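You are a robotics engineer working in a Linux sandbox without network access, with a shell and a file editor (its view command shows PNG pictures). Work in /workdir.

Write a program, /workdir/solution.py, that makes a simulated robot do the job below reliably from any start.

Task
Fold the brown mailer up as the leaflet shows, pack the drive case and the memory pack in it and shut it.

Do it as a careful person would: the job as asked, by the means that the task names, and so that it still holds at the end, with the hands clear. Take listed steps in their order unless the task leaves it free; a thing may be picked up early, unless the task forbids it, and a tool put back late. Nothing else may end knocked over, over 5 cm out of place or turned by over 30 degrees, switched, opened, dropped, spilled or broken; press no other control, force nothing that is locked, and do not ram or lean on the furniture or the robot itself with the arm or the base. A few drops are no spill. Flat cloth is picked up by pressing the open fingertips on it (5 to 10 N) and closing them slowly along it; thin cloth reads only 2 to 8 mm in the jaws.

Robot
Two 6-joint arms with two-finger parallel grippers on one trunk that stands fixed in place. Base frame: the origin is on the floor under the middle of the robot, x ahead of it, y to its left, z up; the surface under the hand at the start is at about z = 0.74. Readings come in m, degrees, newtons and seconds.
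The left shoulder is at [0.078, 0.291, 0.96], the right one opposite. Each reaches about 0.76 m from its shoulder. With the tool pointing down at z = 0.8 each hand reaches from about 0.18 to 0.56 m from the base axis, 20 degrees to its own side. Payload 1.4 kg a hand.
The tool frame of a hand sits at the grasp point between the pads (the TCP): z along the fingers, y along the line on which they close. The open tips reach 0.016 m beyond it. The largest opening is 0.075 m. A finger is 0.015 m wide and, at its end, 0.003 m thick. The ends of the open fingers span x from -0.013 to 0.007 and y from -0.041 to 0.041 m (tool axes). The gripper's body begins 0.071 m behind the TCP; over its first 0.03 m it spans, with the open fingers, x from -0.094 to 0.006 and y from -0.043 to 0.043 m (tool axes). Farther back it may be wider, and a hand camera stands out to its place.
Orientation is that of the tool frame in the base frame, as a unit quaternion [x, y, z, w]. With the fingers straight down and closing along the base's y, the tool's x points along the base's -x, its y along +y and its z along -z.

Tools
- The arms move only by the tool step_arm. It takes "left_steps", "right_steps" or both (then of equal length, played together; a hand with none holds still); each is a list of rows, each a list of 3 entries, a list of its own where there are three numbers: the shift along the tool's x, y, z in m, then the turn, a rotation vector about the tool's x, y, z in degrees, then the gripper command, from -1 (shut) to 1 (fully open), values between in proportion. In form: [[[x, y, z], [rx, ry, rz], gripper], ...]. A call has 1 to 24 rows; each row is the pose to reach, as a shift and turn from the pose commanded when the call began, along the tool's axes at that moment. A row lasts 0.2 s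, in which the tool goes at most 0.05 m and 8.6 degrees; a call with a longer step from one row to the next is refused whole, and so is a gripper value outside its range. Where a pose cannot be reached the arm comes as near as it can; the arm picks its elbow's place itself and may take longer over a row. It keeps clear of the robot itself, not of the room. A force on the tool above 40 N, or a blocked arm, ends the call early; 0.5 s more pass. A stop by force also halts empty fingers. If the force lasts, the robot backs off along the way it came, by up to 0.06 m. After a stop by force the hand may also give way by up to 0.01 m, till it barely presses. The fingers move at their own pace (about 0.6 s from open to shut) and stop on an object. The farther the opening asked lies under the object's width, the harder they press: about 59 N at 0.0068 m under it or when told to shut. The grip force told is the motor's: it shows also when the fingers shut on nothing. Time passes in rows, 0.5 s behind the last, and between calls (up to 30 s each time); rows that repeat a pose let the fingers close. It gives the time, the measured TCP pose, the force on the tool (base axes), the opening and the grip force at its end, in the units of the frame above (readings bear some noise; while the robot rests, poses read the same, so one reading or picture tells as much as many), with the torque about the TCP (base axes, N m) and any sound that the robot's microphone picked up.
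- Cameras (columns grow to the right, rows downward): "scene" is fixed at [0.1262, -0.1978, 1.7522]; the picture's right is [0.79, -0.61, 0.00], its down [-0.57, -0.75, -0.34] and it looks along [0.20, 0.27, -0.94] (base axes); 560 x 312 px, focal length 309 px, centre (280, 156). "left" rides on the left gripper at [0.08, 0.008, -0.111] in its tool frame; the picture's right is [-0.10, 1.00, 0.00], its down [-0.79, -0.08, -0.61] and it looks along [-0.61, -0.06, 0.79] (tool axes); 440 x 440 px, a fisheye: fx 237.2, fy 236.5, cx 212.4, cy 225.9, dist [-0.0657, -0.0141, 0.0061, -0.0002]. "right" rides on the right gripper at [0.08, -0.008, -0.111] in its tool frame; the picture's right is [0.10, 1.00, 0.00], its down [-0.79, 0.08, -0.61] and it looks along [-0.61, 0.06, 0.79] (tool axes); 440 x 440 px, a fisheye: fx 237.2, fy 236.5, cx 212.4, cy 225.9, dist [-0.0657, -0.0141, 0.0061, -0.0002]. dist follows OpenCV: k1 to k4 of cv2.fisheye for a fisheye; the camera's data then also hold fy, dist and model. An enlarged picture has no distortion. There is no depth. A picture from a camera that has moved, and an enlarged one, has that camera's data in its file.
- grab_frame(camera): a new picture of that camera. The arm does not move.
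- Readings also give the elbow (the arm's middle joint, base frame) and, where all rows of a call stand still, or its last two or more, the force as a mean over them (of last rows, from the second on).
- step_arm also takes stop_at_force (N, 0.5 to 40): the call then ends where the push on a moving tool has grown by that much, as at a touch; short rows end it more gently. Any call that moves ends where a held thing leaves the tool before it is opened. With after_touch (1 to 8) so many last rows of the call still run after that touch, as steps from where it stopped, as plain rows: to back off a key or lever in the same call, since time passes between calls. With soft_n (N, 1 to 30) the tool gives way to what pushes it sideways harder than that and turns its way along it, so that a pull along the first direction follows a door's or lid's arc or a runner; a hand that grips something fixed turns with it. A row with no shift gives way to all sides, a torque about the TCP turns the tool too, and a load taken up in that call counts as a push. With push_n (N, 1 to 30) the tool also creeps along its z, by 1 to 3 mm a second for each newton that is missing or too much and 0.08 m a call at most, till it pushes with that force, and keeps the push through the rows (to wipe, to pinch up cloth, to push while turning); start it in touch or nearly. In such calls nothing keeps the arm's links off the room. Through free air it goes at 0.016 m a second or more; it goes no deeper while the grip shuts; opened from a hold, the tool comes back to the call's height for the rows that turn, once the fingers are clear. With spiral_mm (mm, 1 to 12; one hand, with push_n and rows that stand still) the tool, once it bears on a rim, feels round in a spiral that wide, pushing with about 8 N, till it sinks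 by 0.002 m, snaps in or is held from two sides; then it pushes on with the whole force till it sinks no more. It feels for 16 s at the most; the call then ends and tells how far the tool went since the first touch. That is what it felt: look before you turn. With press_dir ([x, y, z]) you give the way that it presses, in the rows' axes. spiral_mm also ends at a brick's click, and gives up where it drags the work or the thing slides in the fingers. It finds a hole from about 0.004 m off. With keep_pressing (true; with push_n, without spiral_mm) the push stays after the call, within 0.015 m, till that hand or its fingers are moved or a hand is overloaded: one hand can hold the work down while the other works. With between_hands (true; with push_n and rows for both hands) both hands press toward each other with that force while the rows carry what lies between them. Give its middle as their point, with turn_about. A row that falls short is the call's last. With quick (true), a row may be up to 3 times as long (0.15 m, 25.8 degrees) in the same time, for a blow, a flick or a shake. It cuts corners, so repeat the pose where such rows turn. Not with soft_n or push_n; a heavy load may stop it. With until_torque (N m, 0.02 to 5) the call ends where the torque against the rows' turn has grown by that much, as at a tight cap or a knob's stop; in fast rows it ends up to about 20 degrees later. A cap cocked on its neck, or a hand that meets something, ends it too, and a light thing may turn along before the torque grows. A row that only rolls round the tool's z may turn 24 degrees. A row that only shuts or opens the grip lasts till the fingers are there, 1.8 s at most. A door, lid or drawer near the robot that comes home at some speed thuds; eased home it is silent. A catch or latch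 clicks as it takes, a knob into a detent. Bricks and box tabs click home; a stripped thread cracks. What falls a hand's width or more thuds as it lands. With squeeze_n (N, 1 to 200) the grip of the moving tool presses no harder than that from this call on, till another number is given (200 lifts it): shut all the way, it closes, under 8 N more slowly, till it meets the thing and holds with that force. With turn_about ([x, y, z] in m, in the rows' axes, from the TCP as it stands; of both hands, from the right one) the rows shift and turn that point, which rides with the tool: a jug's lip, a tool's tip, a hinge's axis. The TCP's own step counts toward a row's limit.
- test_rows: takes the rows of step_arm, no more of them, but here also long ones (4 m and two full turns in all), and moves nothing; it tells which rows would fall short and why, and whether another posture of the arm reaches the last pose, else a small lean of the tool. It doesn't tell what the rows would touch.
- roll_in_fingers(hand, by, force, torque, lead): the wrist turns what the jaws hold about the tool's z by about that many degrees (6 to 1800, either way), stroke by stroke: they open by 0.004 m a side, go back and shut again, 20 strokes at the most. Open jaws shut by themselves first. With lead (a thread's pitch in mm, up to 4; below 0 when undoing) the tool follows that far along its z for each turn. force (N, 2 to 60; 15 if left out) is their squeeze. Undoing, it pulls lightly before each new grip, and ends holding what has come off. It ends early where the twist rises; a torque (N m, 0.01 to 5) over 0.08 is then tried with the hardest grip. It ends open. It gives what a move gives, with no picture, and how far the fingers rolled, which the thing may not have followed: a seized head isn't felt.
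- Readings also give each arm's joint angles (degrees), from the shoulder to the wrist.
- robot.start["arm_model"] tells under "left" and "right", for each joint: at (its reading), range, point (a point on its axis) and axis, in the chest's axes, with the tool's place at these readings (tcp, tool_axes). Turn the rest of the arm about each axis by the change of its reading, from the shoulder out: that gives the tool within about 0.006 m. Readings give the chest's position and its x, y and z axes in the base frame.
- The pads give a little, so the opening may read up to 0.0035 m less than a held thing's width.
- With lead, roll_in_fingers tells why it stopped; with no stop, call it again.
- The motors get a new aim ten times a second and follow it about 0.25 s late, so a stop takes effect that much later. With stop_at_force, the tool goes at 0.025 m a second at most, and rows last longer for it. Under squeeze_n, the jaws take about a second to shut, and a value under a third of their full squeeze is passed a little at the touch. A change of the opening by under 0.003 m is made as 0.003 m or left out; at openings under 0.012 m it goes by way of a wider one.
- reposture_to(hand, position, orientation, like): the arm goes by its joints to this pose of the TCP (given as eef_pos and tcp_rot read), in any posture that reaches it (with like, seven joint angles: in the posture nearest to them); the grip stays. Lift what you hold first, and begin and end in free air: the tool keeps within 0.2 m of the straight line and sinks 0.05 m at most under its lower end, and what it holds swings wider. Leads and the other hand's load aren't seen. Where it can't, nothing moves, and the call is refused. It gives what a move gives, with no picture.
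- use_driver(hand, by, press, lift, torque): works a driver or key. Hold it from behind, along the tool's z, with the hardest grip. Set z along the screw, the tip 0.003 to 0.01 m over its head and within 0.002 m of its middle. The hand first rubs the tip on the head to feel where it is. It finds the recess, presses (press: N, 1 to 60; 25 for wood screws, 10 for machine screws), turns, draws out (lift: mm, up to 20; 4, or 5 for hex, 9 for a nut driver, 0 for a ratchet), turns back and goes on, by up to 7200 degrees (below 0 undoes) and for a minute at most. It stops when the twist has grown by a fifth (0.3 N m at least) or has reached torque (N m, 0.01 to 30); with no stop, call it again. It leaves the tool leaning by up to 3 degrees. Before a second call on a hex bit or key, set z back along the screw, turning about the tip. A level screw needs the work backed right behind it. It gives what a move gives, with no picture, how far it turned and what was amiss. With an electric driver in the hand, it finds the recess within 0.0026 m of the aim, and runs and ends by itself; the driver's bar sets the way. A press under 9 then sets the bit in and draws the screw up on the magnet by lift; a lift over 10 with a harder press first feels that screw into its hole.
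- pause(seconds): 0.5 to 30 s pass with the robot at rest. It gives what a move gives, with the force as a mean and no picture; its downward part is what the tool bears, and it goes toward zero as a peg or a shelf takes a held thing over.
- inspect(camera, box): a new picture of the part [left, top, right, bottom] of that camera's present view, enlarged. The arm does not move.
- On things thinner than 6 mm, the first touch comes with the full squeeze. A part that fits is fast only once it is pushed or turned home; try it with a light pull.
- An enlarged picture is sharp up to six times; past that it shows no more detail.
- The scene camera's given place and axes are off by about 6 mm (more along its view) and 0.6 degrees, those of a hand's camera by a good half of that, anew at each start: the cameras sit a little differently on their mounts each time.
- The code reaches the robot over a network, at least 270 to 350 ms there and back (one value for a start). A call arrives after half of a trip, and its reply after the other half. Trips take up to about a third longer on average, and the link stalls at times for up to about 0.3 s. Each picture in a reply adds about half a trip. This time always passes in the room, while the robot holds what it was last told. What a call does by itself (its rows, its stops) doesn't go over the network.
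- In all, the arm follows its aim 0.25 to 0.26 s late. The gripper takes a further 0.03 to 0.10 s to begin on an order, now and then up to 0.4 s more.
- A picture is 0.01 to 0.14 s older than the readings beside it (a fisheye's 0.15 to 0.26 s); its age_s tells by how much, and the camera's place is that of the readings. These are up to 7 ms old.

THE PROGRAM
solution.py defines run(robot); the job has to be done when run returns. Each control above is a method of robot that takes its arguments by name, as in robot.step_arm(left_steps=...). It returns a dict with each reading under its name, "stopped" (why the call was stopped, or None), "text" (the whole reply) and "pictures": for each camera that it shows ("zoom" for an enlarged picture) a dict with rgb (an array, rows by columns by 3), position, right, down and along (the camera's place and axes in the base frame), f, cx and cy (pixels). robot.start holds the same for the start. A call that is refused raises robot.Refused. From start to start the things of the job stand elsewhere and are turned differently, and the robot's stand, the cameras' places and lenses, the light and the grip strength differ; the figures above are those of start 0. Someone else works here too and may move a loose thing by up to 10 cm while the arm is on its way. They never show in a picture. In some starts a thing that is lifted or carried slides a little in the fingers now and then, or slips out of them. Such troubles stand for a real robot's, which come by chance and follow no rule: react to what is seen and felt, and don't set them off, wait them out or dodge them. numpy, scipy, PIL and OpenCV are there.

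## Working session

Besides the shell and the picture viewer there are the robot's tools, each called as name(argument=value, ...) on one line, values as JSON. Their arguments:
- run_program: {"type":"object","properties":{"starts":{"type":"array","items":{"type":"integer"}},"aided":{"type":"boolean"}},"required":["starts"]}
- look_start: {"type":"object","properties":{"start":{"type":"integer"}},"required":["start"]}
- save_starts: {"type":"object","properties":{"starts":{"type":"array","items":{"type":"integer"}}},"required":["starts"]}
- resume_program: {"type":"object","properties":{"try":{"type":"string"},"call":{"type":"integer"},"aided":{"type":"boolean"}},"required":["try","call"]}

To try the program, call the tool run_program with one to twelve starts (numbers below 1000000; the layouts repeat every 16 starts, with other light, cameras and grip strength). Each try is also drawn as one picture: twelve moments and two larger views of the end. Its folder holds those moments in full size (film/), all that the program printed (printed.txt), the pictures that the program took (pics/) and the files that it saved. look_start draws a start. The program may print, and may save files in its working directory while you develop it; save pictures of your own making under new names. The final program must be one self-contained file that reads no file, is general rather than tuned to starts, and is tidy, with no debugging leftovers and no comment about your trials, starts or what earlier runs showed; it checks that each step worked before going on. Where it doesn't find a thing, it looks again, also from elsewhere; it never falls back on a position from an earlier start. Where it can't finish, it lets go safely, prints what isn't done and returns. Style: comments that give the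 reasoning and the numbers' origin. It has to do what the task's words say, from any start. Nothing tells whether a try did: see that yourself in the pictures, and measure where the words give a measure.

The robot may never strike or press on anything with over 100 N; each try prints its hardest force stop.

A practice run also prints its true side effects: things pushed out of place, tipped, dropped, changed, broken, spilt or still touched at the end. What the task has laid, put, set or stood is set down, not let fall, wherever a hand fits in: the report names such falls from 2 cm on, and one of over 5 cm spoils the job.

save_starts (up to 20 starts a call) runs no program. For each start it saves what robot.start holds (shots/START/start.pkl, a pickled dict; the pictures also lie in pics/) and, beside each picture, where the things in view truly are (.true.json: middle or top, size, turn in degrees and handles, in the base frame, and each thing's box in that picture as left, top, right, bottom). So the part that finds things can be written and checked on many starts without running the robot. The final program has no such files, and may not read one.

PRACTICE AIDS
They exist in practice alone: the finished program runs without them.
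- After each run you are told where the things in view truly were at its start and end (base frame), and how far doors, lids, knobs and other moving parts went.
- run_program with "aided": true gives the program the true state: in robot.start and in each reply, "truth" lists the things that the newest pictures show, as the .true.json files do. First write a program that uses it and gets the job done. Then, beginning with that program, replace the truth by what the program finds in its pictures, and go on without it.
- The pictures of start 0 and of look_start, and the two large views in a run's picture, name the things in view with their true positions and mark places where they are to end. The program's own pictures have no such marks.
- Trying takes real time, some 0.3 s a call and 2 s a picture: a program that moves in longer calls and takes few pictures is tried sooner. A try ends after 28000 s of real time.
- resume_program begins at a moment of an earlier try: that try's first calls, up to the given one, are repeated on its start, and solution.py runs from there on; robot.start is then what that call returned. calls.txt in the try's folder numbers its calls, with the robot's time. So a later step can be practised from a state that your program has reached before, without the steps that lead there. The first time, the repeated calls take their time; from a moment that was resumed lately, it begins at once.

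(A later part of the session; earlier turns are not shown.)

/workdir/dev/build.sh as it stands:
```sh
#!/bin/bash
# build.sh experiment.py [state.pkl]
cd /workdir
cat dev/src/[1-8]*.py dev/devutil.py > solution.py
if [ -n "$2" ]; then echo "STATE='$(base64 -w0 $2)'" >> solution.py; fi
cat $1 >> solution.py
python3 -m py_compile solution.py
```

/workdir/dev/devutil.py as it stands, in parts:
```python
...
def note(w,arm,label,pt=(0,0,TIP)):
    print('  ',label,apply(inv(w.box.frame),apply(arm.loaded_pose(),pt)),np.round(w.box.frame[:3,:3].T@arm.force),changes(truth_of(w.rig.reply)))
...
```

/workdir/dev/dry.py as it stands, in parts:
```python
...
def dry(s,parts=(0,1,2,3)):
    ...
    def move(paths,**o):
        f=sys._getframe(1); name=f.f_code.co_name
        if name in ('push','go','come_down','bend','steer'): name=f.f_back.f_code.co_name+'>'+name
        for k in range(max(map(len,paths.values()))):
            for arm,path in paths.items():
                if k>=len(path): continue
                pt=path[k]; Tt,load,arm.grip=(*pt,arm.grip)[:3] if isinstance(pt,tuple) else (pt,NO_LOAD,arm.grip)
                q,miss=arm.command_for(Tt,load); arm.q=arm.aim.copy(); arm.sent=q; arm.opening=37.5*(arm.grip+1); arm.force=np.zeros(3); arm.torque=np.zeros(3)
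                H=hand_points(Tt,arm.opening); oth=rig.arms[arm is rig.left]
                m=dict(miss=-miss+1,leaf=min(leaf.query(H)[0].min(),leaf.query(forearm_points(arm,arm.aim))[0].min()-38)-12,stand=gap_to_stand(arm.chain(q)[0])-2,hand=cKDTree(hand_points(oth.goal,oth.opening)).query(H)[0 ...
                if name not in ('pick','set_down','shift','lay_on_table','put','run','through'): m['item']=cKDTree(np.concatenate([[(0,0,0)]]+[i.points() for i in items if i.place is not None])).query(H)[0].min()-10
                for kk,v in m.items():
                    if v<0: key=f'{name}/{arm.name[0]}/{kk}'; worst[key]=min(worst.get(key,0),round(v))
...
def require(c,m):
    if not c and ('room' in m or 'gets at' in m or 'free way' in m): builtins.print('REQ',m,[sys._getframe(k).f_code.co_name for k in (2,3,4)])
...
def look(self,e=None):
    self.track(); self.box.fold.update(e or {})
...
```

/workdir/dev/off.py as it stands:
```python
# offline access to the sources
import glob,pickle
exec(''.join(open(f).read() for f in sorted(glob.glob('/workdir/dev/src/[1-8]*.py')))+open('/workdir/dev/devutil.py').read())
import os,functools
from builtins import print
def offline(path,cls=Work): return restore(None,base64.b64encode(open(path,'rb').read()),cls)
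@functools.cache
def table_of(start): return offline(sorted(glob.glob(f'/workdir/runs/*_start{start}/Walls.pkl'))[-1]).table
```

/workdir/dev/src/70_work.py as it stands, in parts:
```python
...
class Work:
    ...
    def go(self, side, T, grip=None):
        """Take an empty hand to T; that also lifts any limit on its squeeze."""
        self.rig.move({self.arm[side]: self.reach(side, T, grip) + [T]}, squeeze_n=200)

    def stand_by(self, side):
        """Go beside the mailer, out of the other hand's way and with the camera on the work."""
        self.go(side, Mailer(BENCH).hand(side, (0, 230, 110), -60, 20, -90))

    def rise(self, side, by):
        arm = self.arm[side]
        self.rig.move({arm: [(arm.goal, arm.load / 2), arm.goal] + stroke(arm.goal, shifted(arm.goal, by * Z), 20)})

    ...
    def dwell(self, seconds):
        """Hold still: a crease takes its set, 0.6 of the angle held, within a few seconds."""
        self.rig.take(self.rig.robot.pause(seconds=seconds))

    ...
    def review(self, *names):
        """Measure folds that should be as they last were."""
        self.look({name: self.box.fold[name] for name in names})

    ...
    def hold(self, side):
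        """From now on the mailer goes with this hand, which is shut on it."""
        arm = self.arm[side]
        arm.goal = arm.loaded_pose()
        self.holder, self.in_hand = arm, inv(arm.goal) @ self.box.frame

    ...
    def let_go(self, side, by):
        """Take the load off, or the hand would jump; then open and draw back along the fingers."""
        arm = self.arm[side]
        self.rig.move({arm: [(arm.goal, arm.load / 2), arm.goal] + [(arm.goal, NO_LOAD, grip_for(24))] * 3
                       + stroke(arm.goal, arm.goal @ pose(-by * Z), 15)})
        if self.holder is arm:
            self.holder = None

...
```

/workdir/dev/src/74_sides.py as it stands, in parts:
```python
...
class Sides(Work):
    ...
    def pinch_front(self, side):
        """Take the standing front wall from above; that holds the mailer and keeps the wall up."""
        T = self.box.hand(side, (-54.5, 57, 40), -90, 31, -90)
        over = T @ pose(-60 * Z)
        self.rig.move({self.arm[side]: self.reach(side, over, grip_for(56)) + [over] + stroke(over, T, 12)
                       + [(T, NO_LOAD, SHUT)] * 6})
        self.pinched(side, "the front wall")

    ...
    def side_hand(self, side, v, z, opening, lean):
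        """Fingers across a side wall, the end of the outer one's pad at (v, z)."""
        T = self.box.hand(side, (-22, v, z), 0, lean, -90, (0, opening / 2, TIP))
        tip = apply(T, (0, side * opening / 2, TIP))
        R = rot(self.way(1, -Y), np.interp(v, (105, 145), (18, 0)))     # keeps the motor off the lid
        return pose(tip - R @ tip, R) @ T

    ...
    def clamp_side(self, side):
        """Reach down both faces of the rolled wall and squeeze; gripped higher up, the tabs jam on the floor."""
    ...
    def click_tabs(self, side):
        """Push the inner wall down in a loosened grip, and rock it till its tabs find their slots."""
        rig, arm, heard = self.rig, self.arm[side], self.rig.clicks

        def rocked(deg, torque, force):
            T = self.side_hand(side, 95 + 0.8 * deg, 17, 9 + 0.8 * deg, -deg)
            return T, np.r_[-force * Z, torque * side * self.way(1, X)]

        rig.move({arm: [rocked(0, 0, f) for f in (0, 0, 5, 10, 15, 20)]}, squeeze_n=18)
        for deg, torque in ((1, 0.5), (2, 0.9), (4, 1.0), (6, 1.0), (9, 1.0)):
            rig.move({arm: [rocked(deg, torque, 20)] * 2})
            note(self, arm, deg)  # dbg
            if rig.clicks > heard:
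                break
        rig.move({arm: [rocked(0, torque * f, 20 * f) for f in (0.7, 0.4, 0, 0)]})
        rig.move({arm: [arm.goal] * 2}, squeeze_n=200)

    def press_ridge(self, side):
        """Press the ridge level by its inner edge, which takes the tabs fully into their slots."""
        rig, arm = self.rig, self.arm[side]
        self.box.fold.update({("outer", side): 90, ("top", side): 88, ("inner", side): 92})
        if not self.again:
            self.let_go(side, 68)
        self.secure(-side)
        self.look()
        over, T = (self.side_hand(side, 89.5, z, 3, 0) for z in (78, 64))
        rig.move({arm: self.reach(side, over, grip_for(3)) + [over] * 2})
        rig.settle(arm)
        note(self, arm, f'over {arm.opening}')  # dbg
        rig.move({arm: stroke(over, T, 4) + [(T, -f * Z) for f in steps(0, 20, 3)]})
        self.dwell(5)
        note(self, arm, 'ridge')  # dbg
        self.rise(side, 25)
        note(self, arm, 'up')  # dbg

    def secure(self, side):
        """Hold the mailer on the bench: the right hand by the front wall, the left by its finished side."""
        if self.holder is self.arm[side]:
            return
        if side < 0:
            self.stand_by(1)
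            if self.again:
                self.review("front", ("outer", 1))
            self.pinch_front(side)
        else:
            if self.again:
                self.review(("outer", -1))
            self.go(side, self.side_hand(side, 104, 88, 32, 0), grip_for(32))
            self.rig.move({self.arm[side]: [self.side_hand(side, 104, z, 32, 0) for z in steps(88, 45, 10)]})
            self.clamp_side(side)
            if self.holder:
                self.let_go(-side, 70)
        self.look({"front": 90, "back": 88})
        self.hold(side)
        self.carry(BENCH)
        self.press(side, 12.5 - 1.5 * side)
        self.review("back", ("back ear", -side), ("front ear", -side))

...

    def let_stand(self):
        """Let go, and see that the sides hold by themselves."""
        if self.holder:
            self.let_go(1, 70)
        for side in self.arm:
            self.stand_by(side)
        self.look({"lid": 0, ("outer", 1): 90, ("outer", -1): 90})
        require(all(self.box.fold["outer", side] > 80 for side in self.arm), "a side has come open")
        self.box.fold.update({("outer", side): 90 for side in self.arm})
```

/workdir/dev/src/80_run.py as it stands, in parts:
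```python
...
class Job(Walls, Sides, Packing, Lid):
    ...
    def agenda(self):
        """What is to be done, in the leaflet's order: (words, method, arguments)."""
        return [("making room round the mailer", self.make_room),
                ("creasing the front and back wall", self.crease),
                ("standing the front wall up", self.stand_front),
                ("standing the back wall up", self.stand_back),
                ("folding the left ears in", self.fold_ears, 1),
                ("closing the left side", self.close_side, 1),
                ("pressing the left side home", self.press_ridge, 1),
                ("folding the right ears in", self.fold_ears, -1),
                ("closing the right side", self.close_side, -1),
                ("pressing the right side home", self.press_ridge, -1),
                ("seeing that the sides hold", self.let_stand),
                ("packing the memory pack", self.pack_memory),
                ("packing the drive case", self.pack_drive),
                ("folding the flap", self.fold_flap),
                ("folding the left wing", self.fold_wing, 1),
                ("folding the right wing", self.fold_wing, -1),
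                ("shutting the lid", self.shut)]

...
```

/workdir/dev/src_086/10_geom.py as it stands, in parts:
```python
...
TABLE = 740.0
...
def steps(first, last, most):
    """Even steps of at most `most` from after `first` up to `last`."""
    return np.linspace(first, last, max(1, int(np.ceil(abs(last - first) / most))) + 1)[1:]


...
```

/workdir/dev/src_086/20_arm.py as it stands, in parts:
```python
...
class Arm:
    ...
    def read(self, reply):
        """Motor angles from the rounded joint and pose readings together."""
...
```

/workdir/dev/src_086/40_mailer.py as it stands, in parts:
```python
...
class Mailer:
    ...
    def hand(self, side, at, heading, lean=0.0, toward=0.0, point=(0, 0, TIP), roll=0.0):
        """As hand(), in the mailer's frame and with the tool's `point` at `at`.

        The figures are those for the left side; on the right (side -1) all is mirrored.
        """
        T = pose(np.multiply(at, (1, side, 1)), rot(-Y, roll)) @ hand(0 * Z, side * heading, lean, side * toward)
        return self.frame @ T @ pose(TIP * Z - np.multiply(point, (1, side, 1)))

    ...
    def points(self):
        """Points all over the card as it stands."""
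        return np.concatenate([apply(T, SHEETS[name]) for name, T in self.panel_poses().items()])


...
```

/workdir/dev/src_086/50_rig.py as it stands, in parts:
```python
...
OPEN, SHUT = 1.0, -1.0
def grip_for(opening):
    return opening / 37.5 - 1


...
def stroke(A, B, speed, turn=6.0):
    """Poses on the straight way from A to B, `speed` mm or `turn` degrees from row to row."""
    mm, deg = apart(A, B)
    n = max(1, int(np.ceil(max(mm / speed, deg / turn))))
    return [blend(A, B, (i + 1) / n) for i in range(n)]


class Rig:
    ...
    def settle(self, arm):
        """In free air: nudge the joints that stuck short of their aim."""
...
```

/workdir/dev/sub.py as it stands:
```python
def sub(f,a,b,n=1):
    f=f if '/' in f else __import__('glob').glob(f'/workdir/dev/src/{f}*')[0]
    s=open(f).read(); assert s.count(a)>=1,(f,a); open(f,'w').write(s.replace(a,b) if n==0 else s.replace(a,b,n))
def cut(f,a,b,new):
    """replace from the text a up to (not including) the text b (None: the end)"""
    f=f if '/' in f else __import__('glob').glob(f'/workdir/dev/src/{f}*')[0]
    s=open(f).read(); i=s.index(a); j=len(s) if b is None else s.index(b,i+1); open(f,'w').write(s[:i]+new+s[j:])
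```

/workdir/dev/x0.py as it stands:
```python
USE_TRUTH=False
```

```bash
cd /workdir && export OMP_NUM_THREADS=1; python3 - <<'E'
exec(open('dev/sub.py').read())
cut('74','    def press_ridge','        self.look({"front": 90','''    def take_side(self, side):
        """Take a finished side wall from above."""
        self.go(side, self.side_hand(side, 104, 88, 32, 0), grip_for(32))
        self.rig.move({self.arm[side]: [self.side_hand(side, 104, z, 32, 0) for z in steps(88, 45, 10)]})
        self.clamp_side(side)

    def secure(self, side):
        """Hold the mailer on the bench: the right hand by the front wall, the left by its finished side."""
        if self.holder is self.arm[side]:
            return
        if self.holder:             # the left hand has just closed its side and is still shut on it
            self.let_go(-side, 70)
        elif side < 0:
            self.stand_by(1)
            if self.again:
                self.review("front", ("outer", 1))
            self.pinch_front(side)
        else:
            self.review(("outer", -1))
            self.take_side(side)
''')
sub('74','''            if rig.clicks > heard:
                return
''','''            if rig.clicks > heard:
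                box.fold.update({(part, side): 90 for part in ("outer", "top", "inner")})
                return
''')
cut('74','    def let_stand',None,'''    def press_ridge(self, side):
        """Let go of a side and press its ridge level, with the fingertips lying across it.

        The tabs click when they are 1 mm in their slots; 20 N take them in fully.
        """
        rig, arm = self.rig, self.arm[side]
        self.let_go(side, 70)
        self.look()
        over, T = (self.box.hand(side, (-12, 88, z), -90, -2, -90) for z in (80, 64))
        self.go(side, over, SHUT)
        rig.settle(arm)
        note(self, arm, f'over {arm.opening}')  # dbg
        rig.move({arm: stroke(over, T, 4) + [(T, -f * Z) for f in steps(0, 20, 3)]})
        self.dwell(3)
        note(self, arm, 'ridge')  # dbg
        self.rise(side, 25)

    def press_home(self):
        """Each hand presses its ridge while the other keeps the mailer from tipping; then the sides must hold."""
        if not self.again:
            self.press_ridge(-1)
            self.take_side(-1)
            self.press_ridge(1)
            self.let_go(-1, 70)
        for side in self.arm:
            self.stand_by(side)
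        upright = {("outer", side): 90 for side in self.arm}
        self.look({"lid": 0, **upright})
        require(all(self.box.fold[wall] > 80 for wall in upright), "a side has come open")
        self.box.fold.update(upright)


''')
sub('80','''                ("pressing the left side home", self.press_ridge, 1),
''','')
sub('80','''("pressing the right side home", self.press_ridge, -1),
                ("seeing that the sides hold", self.let_stand),''','''("pressing the sides home", self.press_home),''')
sub('/workdir/dev/dry.py',"                for kk,v in m.items():","""                if 'press_ridge' in name or 'take_side' in name: m['lid']=cKDTree(box.points()[box.points()[:,2]>TABLE+68]).query(H)[0].min()-12
                for kk,v in m.items():""")
E
python3 dev/dry.py 0 15;  CAL=runs/085_start111/crease.pkl python3 dev/dry.py 3; dev/build.sh dev/x0.py
```

```text
0 375 mem->[ 320. -284.  250.] {}
15 335 {}
3 370 dri->[404. 364. 170.] {'get_under_side/l/item': -1}
```

run_program(starts=[103,110,114,112,113,115,117,127], aided=true)

```text
start 103: the program ran to its end; ended at 720 s after 362 calls; force stops 0; side effects: none; picture: runs/089_start103/film.png
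truly, at the start (base frame, m): brown mailer middle [0.348, -0.015, 0.741], turned -97.0 degrees; drive case middle [0.354, 0.273, 0.748], turned 0.0 degrees; brown mailer inside top [0.352, -0.016, 0.743], turned -97.0 degrees; memory pack middle [0.382, -0.293, 0.748], turned -162.0 degrees; brown mailer left inner wall middle [0.373, 0.174, 0.741], turned to 0.0 degrees (shut 90.0, open 0.0); brown mailer left wall top middle [0.369, 0.142, 0.741], turned to 0.0 degrees (shut 90.0, open 0.0); brown mailer right wall top middle [0.328, -0.172, 0.741], turned to 0.0 degrees (shut 90.0, open 0.0); brown mailer right outer wall middle [0.332, -0.138, 0.741], turned to -0.0 degrees (shut 90.0, open 0.0); brown mailer right inner wall middle [0.323, -0.205, 0.741], turned to 0.0 degrees (shut 90.0, open 0.0); brown mailer right back ear middle [0.416, -0.139, 0.741], turned to 0.0 degrees (shut 90.0, open 0.0); brown mailer left outer wall middle [0.364, 0.108, 0.741], turned to -0.0 degrees (shut 90.0, open 0.0); brown mailer left front ear middle [0.28, 0.109, 0.741], turned to -0.0 degrees (shut 90.0, open 0.0); brown mailer right front ear middle [0.251, -0.117, 0.741], turned to -0.0 degrees (shut 90.0, open 0.0); brown mailer left back ear middle [0.445, 0.087, 0.741], turned to 0.0 degrees (shut 90.0, open 0.0); brown mailer right lid wing middle [0.501, -0.14, 0.741], turned to 0.0 degrees (shut 90.0, open 0.0); brown mailer back wall middle [0.432, -0.026, 0.741], turned to -0.0 degrees (shut 90.0, open 0.0)
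truly, at the end (base frame, m): brown mailer middle [0.43, 0.007, 0.741], turned -89.0 degrees; drive case middle [0.307, 0.295, 0.748], turned -10.0 degrees; brown mailer inside top [0.434, 0.007, 0.743], turned -89.0 degrees; memory pack middle [0.326, -0.307, 0.748], turned -110.0 degrees; brown mailer left lid wing middle [0.486, 0.112, 0.855], turned to 1.4 degrees (shut 90.0, open 0.0); brown mailer right lid wing middle [0.489, -0.097, 0.855], turned to 0.0 degrees (shut 90.0, open 0.0); brown mailer left wall top middle [0.429, 0.097, 0.803], turned to 80.4 degrees (shut 90.0, open 0.0); brown mailer right wall top middle [0.431, -0.083, 0.803], turned to 79.6 degrees (shut 90.0, open 0.0); brown mailer left outer wall middle [0.429, 0.1, 0.772], turned to 89.6 degrees (shut 90.0, open 0.0); brown mailer left inner wall middle [0.429, 0.093, 0.774], turned to 98.8 degrees (shut 90.0, open 0.0); brown mailer right outer wall middle [0.431, -0.087, 0.772], turned to 89.6 degrees (shut 90.0, open 0.0); brown mailer right front ear middle [0.401, -0.084, 0.77], turned to 89.5 degrees (shut 90.0, open 0.0); brown mailer right inner wall middle [0.431, -0.08, 0.774], turned to 99.6 degrees (shut 90.0, open 0.0); brown mailer right back ear middle [0.462, -0.083, 0.771], turned to 89.5 degrees (shut 90.0, open 0.0); brown mailer lid middle [0.488, 0.007, 0.855], turned to -1.5 degrees (shut 90.0, open 0.0); brown mailer tuck flap middle [0.491, 0.007, 0.934], turned to 0.0 degrees (shut 90.0, open 0.0)
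truly, parts that move: brown mailer left inner wall turns from 90 (shut) to 0 (open) degrees: 0 at the start, 0 to 110.2 on the way, 98.8 at the end; brown mailer left wall top turns from 90 (shut) to 0 (open) degrees: 0 at the start, 0 to 98.4 on the way, 80.4 at the end; brown mailer right wall top turns from 90 (shut) to 0 (open) degrees: 0 at the start, 0 to 99.8 on the way, 79.6 at the end; brown mailer right outer wall turns from 90 (shut) to 0 (open) degrees: -0 at the start, -0 to 90.5 on the way, 89.6 at the end; brown mailer right inner wall turns from 90 (shut) to 0 (open) degrees: 0 at the start, 0 to 109.7 on the way, 99.6 at the end; brown mailer right back ear turns from 90 (shut) to 0 (open) degrees: 0 at the start, -25.8 to 138.1 on the way, 89.5 at the end; brown mailer left outer wall turns from 90 (shut) to 0 (open) degrees: -0 at the start, -0.1 to 90.4 on the way, 89.6 at the end; brown mailer left front ear turns from 90 (shut) to 0 (open) degrees: -0 at the start, -25.9 to 145.1 on the way, 89.5 at the end
Trouble in pressing the sides home: stopped in row 11 (right hand): the arm was blocked; the commanded pose is now the measured one.
Trouble in packing the memory pack: something is in the right hand's way.
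Trouble in packing the memory pack: something is in the right hand's way.
Trouble in packing the memory pack: something is in the right hand's way.
Trouble in packing the memory pack: something is in the right hand's way.
Not done: packing the memory pack, packing the drive case, folding the flap, folding the left wing, folding the right wing, shutting the lid.

start 110: the program ran to its end; ended at 815 s after 412 calls; force stops 0; side effects: none; picture: runs/089_start110/film.png
truly, at the start (base frame, m): brown mailer middle [0.34, -0.059, 0.741], turned -136.0 degrees; drive case middle [0.331, 0.363, 0.748], turned 44.0 degrees; brown mailer inside top [0.343, -0.061, 0.743], turned -136.0 degrees; memory pack middle [0.355, -0.35, 0.748], turned 66.0 degrees; brown mailer right back ear middle [0.316, -0.197, 0.741], turned to 0.0 degrees (shut 90.0, open 0.0); brown mailer left front ear middle [0.365, 0.08, 0.741], turned to -0.0 degrees (shut 90.0, open 0.0); brown mailer right lid wing middle [0.381, -0.252, 0.741], turned to 0.0 degrees (shut 90.0, open 0.0); brown mailer back wall middle [0.399, -0.12, 0.741], turned to -0.0 degrees (shut 90.0, open 0.0); brown mailer right outer wall middle [0.251, -0.145, 0.741], turned to -0.0 degrees (shut 90.0, open 0.0); brown mailer front wall middle [0.282, 0.002, 0.741], turned to 0.0 degrees (shut 90.0, open 0.0); brown mailer lid middle [0.456, -0.179, 0.741], turned to -0.0 degrees (shut 90.0, open 0.0); brown mailer right wall top middle [0.227, -0.168, 0.741], turned to 0.0 degrees (shut 90.0, open 0.0); brown mailer right inner wall middle [0.203, -0.191, 0.741], turned to 0.0 degrees (shut 90.0, open 0.0); brown mailer left outer wall middle [0.43, 0.027, 0.741], turned to -0.0 degrees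 (shut 90.0, open 0.0); brown mailer left wall top middle [0.454, 0.051, 0.741], turned to 0.0 degrees (shut 90.0, open 0.0); brown mailer left inner wall middle [0.478, 0.074, 0.741], turned to 0.0 degrees (shut 90.0, open 0.0)
truly, at the end (base frame, m): brown mailer middle [0.402, 0.06, 0.741], turned -99.0 degrees; drive case middle [0.331, 0.363, 0.748], turned 44.0 degrees; brown mailer inside top [0.406, 0.06, 0.743], turned -99.0 degrees; memory pack middle [0.348, -0.39, 0.748], turned 8.0 degrees; brown mailer left lid wing middle [0.472, 0.155, 0.855], turned to 1.4 degrees (shut 90.0, open 0.0); brown mailer left wall top middle [0.415, 0.149, 0.803], turned to 81.0 degrees (shut 90.0, open 0.0); brown mailer left outer wall middle [0.416, 0.153, 0.772], turned to 89.6 degrees (shut 90.0, open 0.0); brown mailer left inner wall middle [0.415, 0.146, 0.774], turned to 98.3 degrees (shut 90.0, open 0.0); brown mailer right lid wing middle [0.441, -0.051, 0.855], turned to 0.0 degrees (shut 90.0, open 0.0); brown mailer lid middle [0.457, 0.052, 0.855], turned to -0.5 degrees (shut 90.0, open 0.0); brown mailer tuck flap middle [0.458, 0.052, 0.934], turned to 0.5 degrees (shut 90.0, open 0.0); brown mailer front wall middle [0.348, 0.068, 0.772], turned to 89.7 degrees (shut 90.0, open 0.0); brown mailer back wall middle [0.455, 0.052, 0.772], turned to 89.4 degrees (shut 90.0, open 0.0); brown mailer right wall top middle [0.388, -0.029, 0.803], turned to 79.9 degrees (shut 90.0, open 0.0); brown mailer right outer wall middle [0.388, -0.032, 0.772], turned to 89.6 degrees (shut 90.0, open 0.0); brown mailer right inner wall middle [0.389, -0.025, 0.774], turned to 99.4 degrees (shut 90.0, open 0.0)
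truly, parts that move: brown mailer right back ear turns from 90 (shut) to 0 (open) degrees: 0 at the start, -23.5 to 144.7 on the way, 89.5 at the end; brown mailer left front ear turns from 90 (shut) to 0 (open) degrees: -0 at the start, -27.9 to 144.3 on the way, 89.5 at the end; brown mailer right lid wing turns from 90 (shut) to 0 (open) degrees: 0 at the start, 0 to 0 on the way, 0 at the end; brown mailer back wall turns from 90 (shut) to 0 (open) degrees: -0 at the start, -0.1 to 146.2 on the way, 89.4 at the end; brown mailer right outer wall turns from 90 (shut) to 0 (open) degrees: -0 at the start, -0 to 90.4 on the way, 89.6 at the end; brown mailer front wall turns from 90 (shut) to 0 (open) degrees: 0 at the start, 0 to 146.9 on the way, 89.7 at the end; brown mailer lid turns from 90 (shut) to 0 (open) degrees: -0 at the start, -0.5 to 10.5 on the way, -0.5 at the end; brown mailer right wall top turns from 90 (shut) to 0 (open) degrees: 0 at the start, 0 to 99.6 on the way, 79.9 at the end
Trouble in pressing the sides home: right hand out of reach, approached as far as the arm can: row 6 (row 6: the arm would meet the other arm; short by 0.003 m and 0.0 degrees).
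Trouble in packing the memory pack: something is in the right hand's way.
Trouble in packing the memory pack: something is in the right hand's way.
Trouble in packing the memory pack: something is in the right hand's way.
Trouble in packing the memory pack: something is in the right hand's way.
Not done: packing the memory pack, packing the drive case, folding the flap, folding the left wing, folding the right wing, shutting the lid.

start 114: the program ran to its end; ended at 1028 s after 506 calls; force stops 1, the hardest at 40 N; side effects: none; picture: runs/089_start114/film.png
truly, at the start (base frame, m): brown mailer middle [0.499, -0.13, 0.741], turned 33.0 degrees; drive case middle [0.515, 0.312, 0.748], turned -113.0 degrees; brown mailer inside top [0.497, -0.127, 0.743], turned 33.0 degrees; memory pack middle [0.518, -0.355, 0.748], turned -94.0 degrees; brown mailer tuck flap middle [0.363, 0.076, 0.741], turned to -0.0 degrees (shut 90.0, open 0.0); brown mailer lid middle [0.407, 0.01, 0.741], turned to -0.0 degrees (shut 90.0, open 0.0); brown mailer left lid wing middle [0.32, -0.048, 0.741], turned to 0.0 degrees (shut 90.0, open 0.0); brown mailer right lid wing middle [0.494, 0.068, 0.741], turned to 0.0 degrees (shut 90.0, open 0.0); brown mailer back wall middle [0.452, -0.059, 0.741], turned to -0.0 degrees (shut 90.0, open 0.0); brown mailer left back ear middle [0.358, -0.123, 0.741], turned to 0.0 degrees (shut 90.0, open 0.0); brown mailer right back ear middle [0.548, 0.002, 0.741], turned to 0.0 degrees (shut 90.0, open 0.0); brown mailer left outer wall middle [0.396, -0.198, 0.741], turned to -0.0 degrees (shut 90.0, open 0.0); brown mailer right outer wall middle [0.603, -0.062, 0.741], turned to -0.0 degrees (shut 90.0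, open 0.0); brown mailer left inner wall middle [0.34, -0.235, 0.741], turned to 0.0 degrees (shut 90.0, open 0.0); brown mailer left wall top middle [0.367, -0.217, 0.741], turned to 0.0 degrees (shut 90.0, open 0.0); brown mailer left front ear middle [0.45, -0.262, 0.741], turned to -0.0 degrees (shut 90.0, open 0.0)
truly, at the end (base frame, m): brown mailer middle [0.421, 0.035, 0.741], turned -95.0 degrees; drive case middle [0.531, 0.327, 0.748], turned 169.0 degrees; brown mailer inside top [0.425, 0.034, 0.743], turned -95.0 degrees; memory pack middle [0.418, -0.016, 0.751], turned 174.0 degrees; brown mailer left lid wing middle [0.486, 0.133, 0.855], turned to 1.3 degrees (shut 90.0, open 0.0); brown mailer left wall top middle [0.43, 0.124, 0.803], turned to 80.5 degrees (shut 90.0, open 0.0); brown mailer left outer wall middle [0.43, 0.128, 0.772], turned to 89.6 degrees (shut 90.0, open 0.0); brown mailer left inner wall middle [0.429, 0.121, 0.774], turned to 98.8 degrees (shut 90.0, open 0.0); brown mailer right lid wing middle [0.467, -0.075, 0.855], turned to 0.0 degrees (shut 90.0, open 0.0); brown mailer right wall top middle [0.413, -0.055, 0.803], turned to 80.2 degrees (shut 90.0, open 0.0); brown mailer right outer wall middle [0.413, -0.059, 0.772], turned to 89.6 degrees (shut 90.0, open 0.0); brown mailer right back ear middle [0.443, -0.058, 0.771], turned to 89.5 degrees (shut 90.0, open 0.0); brown mailer lid middle [0.477, 0.029, 0.855], turned to -0.6 degrees (shut 90.0, open 0.0); brown mailer right inner wall middle [0.413, -0.051, 0.774], turned to 99.0 degrees (shut 90.0, open 0.0); brown mailer tuck flap middle [0.479, 0.029, 0.934], turned to 0.2 degrees (shut 90.0, open 0.0); brown mailer front wall middle [0.368, 0.04, 0.772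], turned to 90.4 degrees (shut 90.0, open 0.0)
truly, parts that move: brown mailer tuck flap turns from 90 (shut) to 0 (open) degrees: -0 at the start, -0 to 0.2 on the way, 0.2 at the end; brown mailer lid turns from 90 (shut) to 0 (open) degrees: -0 at the start, -0.6 to 10.4 on the way, -0.6 at the end; brown mailer left lid wing turns from 90 (shut) to 0 (open) degrees: 0 at the start, 0 to 5.1 on the way, 1.3 at the end; brown mailer right lid wing turns from 90 (shut) to 0 (open) degrees: 0 at the start, 0 to 0 on the way, 0 at the end; brown mailer back wall turns from 90 (shut) to 0 (open) degrees: -0 at the start, -0.1 to 146.3 on the way, 89.4 at the end; brown mailer left back ear turns from 90 (shut) to 0 (open) degrees: 0 at the start, -23.8 to 141.2 on the way, 89.5 at the end; brown mailer right back ear turns from 90 (shut) to 0 (open) degrees: 0 at the start, -23.8 to 146.4 on the way, 89.5 at the end; brown mailer left outer wall turns from 90 (shut) to 0 (open) degrees: -0 at the start, -0.1 to 90.4 on the way, 89.6 at the end
Trouble in pressing the sides home: right hand out of reach, approached as far as the arm can: row 23 (row 23: the arm would meet the other arm; short by 0.007 m and 0.0 degrees).
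Trouble in packing the drive case: the drive case does not go down beside the pack.
Trouble in packing the drive case: the drive case does not go down beside the pack.
Trouble in packing the drive case: something is in the left hand's way.
Trouble in packing the drive case: something is in the left hand's way.
Not done: packing the drive case, folding the flap, folding the left wing, folding the right wing, shutting the lid.

start 112: the program ran to its end; ended at 571 s after 286 calls; force stops 0; side effects: none; picture: runs/089_start112/film.png
truly, at the start (base frame, m): brown mailer middle [0.354, 0.054, 0.741], turned -101.0 degrees; drive case middle [0.408, 0.379, 0.748], turned 37.0 degrees; brown mailer inside top [0.358, 0.053, 0.743], turned -101.0 degrees; memory pack middle [0.419, -0.237, 0.748], turned 175.0 degrees; brown mailer right outer wall middle [0.33, -0.068, 0.741], turned to -0.0 degrees (shut 90.0, open 0.0); brown mailer right wall top middle [0.323, -0.101, 0.741], turned to 0.0 degrees (shut 90.0, open 0.0); brown mailer right inner wall middle [0.317, -0.134, 0.741], turned to 0.0 degrees (shut 90.0, open 0.0); brown mailer right front ear middle [0.25, -0.041, 0.741], turned to -0.0 degrees (shut 90.0, open 0.0); brown mailer right back ear middle [0.413, -0.074, 0.741], turned to 0.0 degrees (shut 90.0, open 0.0); brown mailer left front ear middle [0.295, 0.182, 0.741], turned to -0.0 degrees (shut 90.0, open 0.0); brown mailer left wall top middle [0.385, 0.209, 0.741], turned to 0.0 degrees (shut 90.0, open 0.0); brown mailer left inner wall middle [0.391, 0.241, 0.741], turned to 0.0 degrees (shut 90.0, open 0.0); brown mailer left outer wall middle [0.378, 0.175, 0.741], turned to -0.0 degrees (shut 90.0,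 open 0.0); brown mailer front wall middle [0.271, 0.07, 0.741], turned to 0.0 degrees (shut 90.0, open 0.0); brown mailer back wall middle [0.437, 0.037, 0.741], turned to -0.0 degrees (shut 90.0, open 0.0); brown mailer right lid wing middle [0.498, -0.081, 0.741], turned to 0.0 degrees (shut 90.0, open 0.0)
truly, at the end (base frame, m): brown mailer middle [0.419, 0.004, 0.741], turned -90.0 degrees; drive case middle [0.408, 0.379, 0.748], turned 37.0 degrees; brown mailer inside top [0.423, 0.004, 0.743], turned -90.0 degrees; memory pack middle [0.321, -0.281, 0.748], turned -110.0 degrees; brown mailer right inner wall middle [0.421, -0.187, 0.742], turned to -0.0 degrees (shut 90.0, open 0.0); brown mailer left lid wing middle [0.475, 0.109, 0.855], turned to 1.3 degrees (shut 90.0, open 0.0); brown mailer right lid wing middle [0.477, -0.1, 0.855], turned to 0.1 degrees (shut 90.0, open 0.0); brown mailer right wall top middle [0.42, -0.154, 0.742], turned to 0.0 degrees (shut 90.0, open 0.0); brown mailer left wall top middle [0.419, 0.094, 0.803], turned to 80.8 degrees (shut 90.0, open 0.0); brown mailer right front ear middle [0.363, -0.11, 0.771], turned to -9.5 degrees (shut 90.0, open 0.0); brown mailer right back ear middle [0.479, -0.109, 0.77], turned to -10.6 degrees (shut 90.0, open 0.0); brown mailer right outer wall middle [0.42, -0.12, 0.742], turned to 0.1 degrees (shut 90.0, open 0.0); brown mailer left outer wall middle [0.419, 0.097, 0.772], turned to 89.6 degrees (shut 90.0, open 0.0); brown mailer left inner wall middle [0.419, 0.09, 0.774], turned to 98.4 degrees (shut 90.0, open 0.0); brown mailer left front ear middle [0.389, 0.094, 0.77], turned to 89.5 degrees (shut 90.0, open 0.0); brown mailer lid middle [0.476, 0.004, 0.855], turned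 to 0.4 degrees (shut 90.0, open 0.0)
truly, parts that move: brown mailer right outer wall turns from 90 (shut) to 0 (open) degrees: -0 at the start, -0 to 0.4 on the way, 0.1 at the end; brown mailer right wall top turns from 90 (shut) to 0 (open) degrees: 0 at the start, 0 to 0 on the way, 0 at the end; brown mailer right inner wall turns from 90 (shut) to 0 (open) degrees: 0 at the start, 0 to 0 on the way, -0 at the end; brown mailer right front ear turns from 90 (shut) to 0 (open) degrees: -0 at the start, -22.4 to 1.3 on the way, -9.5 at the end; brown mailer right back ear turns from 90 (shut) to 0 (open) degrees: 0 at the start, -24.4 to 0 on the way, -10.6 at the end; brown mailer left front ear turns from 90 (shut) to 0 (open) degrees: -0 at the start, -22.4 to 143.5 on the way, 89.5 at the end; brown mailer left wall top turns from 90 (shut) to 0 (open) degrees: 0 at the start, 0 to 98.8 on the way, 80.8 at the end; brown mailer left inner wall turns from 90 (shut) to 0 (open) degrees: 0 at the start, 0 to 111.6 on the way, 98.4 at the end
Trouble in folding the right ears in: the right hand has no free way.
Trouble in folding the right ears in: the right hand has no free way.
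Trouble in folding the right ears in: the right hand has no free way.
Trouble in folding the right ears in: the right hand has no free way.
Not done: folding the right ears in, closing the right side, pressing the sides home, packing the memory pack, packing the drive case, folding the flap, folding the left wing, folding the right wing, shutting the lid.

start 113: the program ran to its end; ended at 1018 s after 504 calls; force stops 0; side effects: none; picture: runs/089_start113/film.png
truly, at the start (base frame, m): brown mailer middle [0.447, -0.158, 0.741], turned -55.0 degrees; drive case middle [0.471, 0.293, 0.748], turned -29.0 degrees; brown mailer inside top [0.45, -0.156, 0.743], turned -55.0 degrees; memory pack middle [0.501, -0.435, 0.748], turned -10.0 degrees; brown mailer right front ear middle [0.444, -0.299, 0.741], turned to -0.0 degrees (shut 90.0, open 0.0)
truly, at the end (base frame, m): brown mailer left wall top middle [0.401, 0.118, 0.803], turned to 80.8 degrees (shut 90.0, open 0.0); brown mailer left outer wall middle [0.401, 0.121, 0.772], turned to 89.6 degrees (shut 90.0, open 0.0); brown mailer left inner wall middle [0.401, 0.114, 0.774], turned to 98.4 degrees (shut 90.0, open 0.0); brown mailer left lid wing middle [0.402, 0.11, 0.778], turned to 89.0 degrees (shut 90.0, open 0.0); brown mailer right wall top middle [0.403, -0.062, 0.803], turned to 80.6 degrees (shut 90.0, open 0.0); brown mailer right outer wall middle [0.403, -0.066, 0.772], turned to 89.6 degrees (shut 90.0, open 0.0); brown mailer right inner wall middle [0.403, -0.059, 0.774], turned to 98.6 degrees (shut 90.0, open 0.0); brown mailer right lid wing middle [0.403, -0.054, 0.778], turned to 89.0 degrees (shut 90.0, open 0.0); brown mailer lid middle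 [0.402, 0.028, 0.8], turned to 91.3 degrees (shut 90.0, open 0.0); brown mailer back wall middle [0.455, 0.028, 0.772], turned to 91.2 degrees (shut 90.0, open 0.0); brown mailer tuck flap middle [0.351, 0.028, 0.771], turned to 88.3 degrees (shut 90.0, open 0.0); brown mailer front wall middle [0.348, 0.028, 0.772], turned to 89.2 degrees (shut 90.0, open 0.0)
truly, parts that move: brown mailer right front ear turns from 90 (shut) to 0 (open) degrees: -0 at the start, -24.4 to 136.4 on the way, 90 at the end; brown mailer front wall turns from 90 (shut) to 0 (open) degrees: 0 at the start, 0 to 145.2 on the way, 89.2 at the end; brown mailer right outer wall turns from 90 (shut) to 0 (open) degrees: -0 at the start, -0 to 90.4 on the way, 89.6 at the end; brown mailer right wall top turns from 90 (shut) to 0 (open) degrees: 0 at the start, 0 to 100 on the way, 80.6 at the end; brown mailer right inner wall turns from 90 (shut) to 0 (open) degrees: 0 at the start, 0 to 110.3 on the way, 98.6 at the end; brown mailer left front ear turns from 90 (shut) to 0 (open) degrees: -0 at the start, -24.4 to 142.3 on the way, 89.5 at the end; brown mailer right back ear turns from 90 (shut) to 0 (open) degrees: 0 at the start, -22.7 to 142.3 on the way, 89.5 at the end; brown mailer left inner wall turns from 90 (shut) to 0 (open) degrees: 0 at the start, 0 to 110 on the way, 98.4 at the end
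Trouble in pressing the sides home: stopped in row 19 (right hand): the arm was blocked; the commanded pose is now the measured one.
Trouble in packing the drive case: the drive case does not go down beside the pack.
The mailer is folded, packed and shut.

start 115: the program ran to its end; ended at 887 s after 456 calls; force stops 0; side effects: none; picture: runs/089_start115/film.png
truly, at the start (base frame, m): brown mailer middle [0.383, -0.011, 0.741], turned -83.0 degrees; drive case middle [0.408, 0.301, 0.748], turned -161.0 degrees; brown mailer inside top [0.387, -0.011, 0.743], turned -83.0 degrees; memory pack middle [0.384, -0.375, 0.748], turned -52.0 degrees; brown mailer right front ear middle [0.316, -0.135, 0.741], turned to -0.0 degrees (shut 90.0, open 0.0); brown mailer right outer wall middle [0.4, -0.134, 0.741], turned to -0.0 degrees (shut 90.0, open 0.0); brown mailer right wall top middle [0.404, -0.168, 0.741], turned to 0.0 degrees (shut 90.0, open 0.0); brown mailer front wall middle [0.3, -0.022, 0.741], turned to 0.0 degrees (shut 90.0, open 0.0); brown mailer left front ear middle [0.286, 0.091, 0.741], turned to -0.0 degrees (shut 90.0, open 0.0); brown mailer right inner wall middle [0.408, -0.201, 0.741], turned to 0.0 degrees (shut 90.0, open 0.0); brown mailer left outer wall middle [0.367, 0.112, 0.741], turned to -0.0 degrees (shut 90.0, open 0.0); brown mailer left wall top middle [0.363, 0.145, 0.741], turned to 0.0 degrees (shut 90.0, open 0.0); brown mailer right back ear middle [0.481, -0.113, 0.741], turned to 0.0 degrees (shut 90.0, open 0.0); brown mailer left inner wall middle [0.358, 0.178, 0.741], turned to 0.0 degrees (shut 90.0, open 0.0); brown mailer back wall middle [0.467, 0.0, 0.741], turned to -0.0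 degrees (shut 90.0, open 0.0); brown mailer left back ear middle [0.451, 0.112, 0.741], turned to 0.0 degrees (shut 90.0, open 0.0)
truly, at the end (base frame, m): brown mailer left wall top middle [0.426, 0.107, 0.803], turned to 80.5 degrees (shut 90.0, open 0.0); brown mailer left outer wall middle [0.426, 0.111, 0.772], turned to 89.6 degrees (shut 90.0, open 0.0); brown mailer left inner wall middle [0.426, 0.103, 0.774], turned to 98.7 degrees (shut 90.0, open 0.0); brown mailer left lid wing middle [0.426, 0.099, 0.778], turned to 89.0 degrees (shut 90.0, open 0.0); brown mailer right wall top middle [0.42, -0.073, 0.803], turned to 79.6 degrees (shut 90.0, open 0.0); brown mailer right outer wall middle [0.419, -0.076, 0.772], turned to 89.6 degrees (shut 90.0, open 0.0); brown mailer lid middle [0.423, 0.017, 0.8], turned to 91.3 degrees (shut 90.0, open 0.0); brown mailer front wall middle [0.368, 0.019, 0.772], turned to 89.2 degrees (shut 90.0, open 0.0); mailer leaflet middle [0.761, -0.103, 0.873], turned -91.0 degrees
truly, parts that move: brown mailer right front ear turns from 90 (shut) to 0 (open) degrees: -0 at the start, -25.3 to 141.2 on the way, 89.5 at the end; brown mailer right outer wall turns from 90 (shut) to 0 (open) degrees: -0 at the start, -0 to 90.4 on the way, 89.6 at the end; brown mailer right wall top turns from 90 (shut) to 0 (open) degrees: 0 at the start, 0 to 99.8 on the way, 79.6 at the end; brown mailer front wall turns from 90 (shut) to 0 (open) degrees: 0 at the start, 0 to 145.5 on the way, 89.2 at the end; brown mailer left front ear turns from 90 (shut) to 0 (open) degrees: -0 at the start, -25.3 to 143 on the way, 89.5 at the end; brown mailer right inner wall turns from 90 (shut) to 0 (open) degrees: 0 at the start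, 0 to 110.2 on the way, 99.6 at the end; brown mailer left outer wall turns from 90 (shut) to 0 (open) degrees: -0 at the start, -0.1 to 90.4 on the way, 89.6 at the end; brown mailer left wall top turns from 90 (shut) to 0 (open) degrees: 0 at the start, 0 to 98.5 on the way, 80.5 at the end
Trouble in pressing the sides home: stopped in row 20 (right hand): the arm was blocked; the commanded pose is now the measured one.
The mailer is folded, packed and shut.

start 117: the program ran to its end; ended at 992 s after 495 calls; force stops 0; side effects: none; picture: runs/089_start117/film.png
truly, at the start (base frame, m): brown mailer middle [0.444, -0.136, 0.741], turned -117.0 degrees; drive case middle [0.498, 0.332, 0.748], turned -114.0 degrees; brown mailer inside top [0.448, -0.137, 0.743], turned -117.0 degrees; memory pack middle [0.502, -0.405, 0.748], turned 39.0 degrees; brown mailer left front ear middle [0.423, 0.004, 0.741], turned to -0.0 degrees (shut 90.0, open 0.0); brown mailer front wall middle [0.369, -0.097, 0.741], turned to 0.0 degrees (shut 90.0, open 0.0); brown mailer left wall top middle [0.517, 0.004, 0.741], turned to 0.0 degrees (shut 90.0, open 0.0); brown mailer left outer wall middle [0.501, -0.026, 0.741], turned to -0.0 degrees (shut 90.0, open 0.0); brown mailer left inner wall middle [0.532, 0.034, 0.741], turned to 0.0 degrees (shut 90.0, open 0.0); brown mailer right front ear middle [0.318, -0.198, 0.741], turned to -0.0 degrees (shut 90.0, open 0.0); brown mailer right inner wall middle [0.356, -0.305, 0.741], turned to 0.0 degrees (shut 90.0, open 0.0); brown mailer left back ear middle [0.57, -0.073, 0.741], turned to 0.0 degrees (shut 90.0, open 0.0); brown mailer right wall top middle [0.371, -0.276, 0.741],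 turned to 0.0 degrees (shut 90.0, open 0.0); brown mailer back wall middle [0.519, -0.175, 0.741], turned to -0.0 degrees (shut 90.0, open 0.0); brown mailer right outer wall middle [0.387, -0.246, 0.741], turned to -0.0 degrees (shut 90.0, open 0.0); brown mailer right back ear middle [0.465, -0.275, 0.741], turned to 0.0 degrees (shut 90.0, open 0.0)
truly, at the end (base frame, m): drive case middle [0.428, 0.18, 0.748], turned 118.0 degrees; brown mailer right wall top middle [0.44, -0.105, 0.803], turned to 82.0 degrees (shut 90.0, open 0.0); brown mailer right outer wall middle [0.44, -0.109, 0.772], turned to 89.6 degrees (shut 90.0, open 0.0); brown mailer right inner wall middle [0.439, -0.102, 0.773], turned to 97.2 degrees (shut 90.0, open 0.0); brown mailer right lid wing middle [0.44, -0.097, 0.778], turned to 89.0 degrees (shut 90.0, open 0.0); brown mailer left wall top middle [0.417, 0.074, 0.803], turned to 80.6 degrees (shut 90.0, open 0.0); brown mailer left outer wall middle [0.416, 0.077, 0.772], turned to 89.6 degrees (shut 90.0, open 0.0); brown mailer left inner wall middle [0.417, 0.07, 0.774], turned to 98.7 degrees (shut 90.0, open 0.0); brown mailer left lid wing middle [0.419, 0.066, 0.778], turned to 89.0 degrees (shut 90.0, open 0.0); brown mailer left front ear middle [0.386, 0.07, 0.771], turned to 89.5 degrees (shut 90.0, open 0.0); brown mailer lid middle [0.429, -0.016, 0.8], turned to 91.2 degrees (shut 90.0, open 0.0); brown mailer tuck flap middle [0.377, -0.022, 0.771], turned to 88.3 degrees (shut 90.0, open 0.0); brown mailer front wall middle [0.374, -0.023, 0.772], turned to 89.2 degrees (shut 90.0, open 0.0); brown mailer back wall middle [0.481, -0.009, 0.772], turned to 91.2 degrees (shut 90.0, open 0.0)
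truly, parts that move: brown mailer left front ear turns from 90 (shut) to 0 (open) degrees: -0 at the start, -24.6 to 143.3 on the way, 89.5 at the end; brown mailer front wall turns from 90 (shut) to 0 (open) degrees: 0 at the start, 0 to 145.2 on the way, 89.2 at the end; brown mailer left wall top turns from 90 (shut) to 0 (open) degrees: 0 at the start, 0 to 98.5 on the way, 80.6 at the end; brown mailer left outer wall turns from 90 (shut) to 0 (open) degrees: -0 at the start, -0.1 to 90.4 on the way, 89.6 at the end; brown mailer left inner wall turns from 90 (shut) to 0 (open) degrees: 0 at the start, 0 to 112.3 on the way, 98.7 at the end; brown mailer right front ear turns from 90 (shut) to 0 (open) degrees: -0 at the start, -24.6 to 141.5 on the way, 90 at the end; brown mailer right inner wall turns from 90 (shut) to 0 (open) degrees: 0 at the start, 0 to 106.5 on the way, 97.2 at the end; brown mailer left back ear turns from 90 (shut) to 0 (open) degrees: 0 at the start, -23 to 142.5 on the way, 89.5 at the end
Trouble in pressing the sides home: left hand out of reach, approached as far as the arm can: row 18 (row 18: the arm would meet the other arm; short by 0.02 m and 0.0 degrees).
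Trouble in packing the drive case: stopped in row 16 (left hand): the held thing left the tool; the commanded pose is now the measured one.
Trouble in packing the drive case: no hand gets at the drive case.
Trouble in packing the drive case: no hand gets at the drive case.
Trouble in folding the right wing: the right hand has no free way.
The mailer is folded, packed and shut.

start 127: the program ran to its end; ended at 933 s after 499 calls; force stops 0; side effects: none; picture: runs/089_start127/film.png
truly, at the start (base frame, m): brown mailer middle [0.358, -0.137, 0.741], turned -48.0 degrees; drive case middle [0.315, 0.313, 0.748], turned -173.0 degrees; brown mailer inside top [0.361, -0.135, 0.743], turned -48.0 degrees; memory pack middle [0.293, -0.359, 0.748], turned 133.0 degrees; brown mailer left inner wall middle [0.23, 0.005, 0.741], turned to 0.0 degrees (shut 90.0, open 0.0); brown mailer left wall top middle [0.252, -0.02, 0.741], turned to 0.0 degrees (shut 90.0, open 0.0); brown mailer front wall middle [0.295, -0.193, 0.741], turned to 0.0 degrees (shut 90.0, open 0.0); brown mailer left outer wall middle [0.275, -0.045, 0.741], turned to -0.0 degrees (shut 90.0, open 0.0); brown mailer right front ear middle [0.372, -0.277, 0.741], turned to -0.0 degrees (shut 90.0, open 0.0); brown mailer left back ear middle [0.344, 0.003, 0.741], turned to 0.0 degrees (shut 90.0, open 0.0); brown mailer right outer wall middle [0.44, -0.23, 0.741], turned to -0.0 degrees (shut 90.0, open 0.0); brown mailer left front ear middle [0.22, -0.108, 0.741], turned to -0.0 degrees (shut 90.0, open 0.0); brown mailer left lid wing middle [0.413, 0.052, 0.741], turned to 0.0 degrees (shut 90.0, open 0.0); brown mailer right wall top middle [0.463, -0.255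, 0.741], turned to 0.0 degrees (shut 90.0, open 0.0); brown mailer right inner wall middle [0.485, -0.28, 0.741], turned to 0.0 degrees (shut 90.0, open 0.0); brown mailer back wall middle [0.421, -0.081, 0.741], turned to -0.0 degrees (shut 90.0, open 0.0)
truly, at the end (base frame, m): brown mailer middle [0.409, 0.032, 0.741], turned -90.0 degrees; drive case middle [0.32, 0.29, 0.748], turned -173.0 degrees; brown mailer inside top [0.413, 0.032, 0.743], turned -90.0 degrees; memory pack middle [0.415, -0.019, 0.751], turned -180.0 degrees; brown mailer left lid wing middle [0.465, 0.136, 0.855], turned to 1.4 degrees (shut 90.0, open 0.0); brown mailer left wall top middle [0.409, 0.122, 0.803], turned to 82.3 degrees (shut 90.0, open 0.0); brown mailer left outer wall middle [0.409, 0.125, 0.772], turned to 89.6 degrees (shut 90.0, open 0.0); brown mailer left inner wall middle [0.409, 0.118, 0.773], turned to 97.0 degrees (shut 90.0, open 0.0); brown mailer right lid wing middle [0.466, -0.073, 0.855], turned to 0.0 degrees (shut 90.0, open 0.0); brown mailer right wall top middle [0.409, -0.059, 0.803], turned to 80.2 degrees (shut 90.0, open 0.0); brown mailer right outer wall middle [0.409, -0.062, 0.772], turned to 89.6 degrees (shut 90.0, open 0.0); brown mailer right inner wall middle [0.409, -0.055, 0.774], turned to 99.0 degrees (shut 90.0, open 0.0); brown mailer lid middle [0.466, 0.032, 0.855], turned to -1.0 degrees (shut 90.0, open 0.0); brown mailer tuck flap middle [0.468, 0.031, 0.934], turned to 0.2 degrees (shut 90.0, open 0.0); brown mailer back wall middle [0.464, 0.032, 0.772], turned to 89.3 degrees (shut 90.0, open 0.0); brown mailer front wall middle [0.355, 0.032, 0.772], turned to 90.0 degrees (shut 90.0, open 0.0)
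truly, parts that move: brown mailer left inner wall turns from 90 (shut) to 0 (open) degrees: 0 at the start, 0 to 110.8 on the way, 97 at the end; brown mailer left wall top turns from 90 (shut) to 0 (open) degrees: 0 at the start, 0 to 97.8 on the way, 82.3 at the end; brown mailer front wall turns from 90 (shut) to 0 (open) degrees: 0 at the start, 0 to 145.9 on the way, 90 at the end; brown mailer left outer wall turns from 90 (shut) to 0 (open) degrees: -0 at the start, -0.1 to 90.4 on the way, 89.6 at the end; brown mailer right front ear turns from 90 (shut) to 0 (open) degrees: -0 at the start, -26.4 to 144.4 on the way, 89.5 at the end; brown mailer left back ear turns from 90 (shut) to 0 (open) degrees: 0 at the start, -23.8 to 143.7 on the way, 89.5 at the end; brown mailer right outer wall turns from 90 (shut) to 0 (open) degrees: -0 at the start, -0 to 90.4 on the way, 89.6 at the end; brown mailer left front ear turns from 90 (shut) to 0 (open) degrees: -0 at the start, -26.4 to 144.3 on the way, 89.5 at the end
Trouble in pressing the sides home: right hand out of reach, approached as far as the arm can: row 14 (row 14: the arm would meet the other arm; short by 0.004 m and 9.0 degrees).
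Trouble in packing the drive case: the drive case does not go down beside the pack.
Trouble in packing the drive case: the drive case does not go down beside the pack.
Trouble in packing the drive case: the drive case does not go down beside the pack.
Trouble in packing the drive case: the drive case does not go down beside the pack.
Not done: packing the drive case, folding the flap, folding the left wing, folding the right wing, shutting the lid.
```

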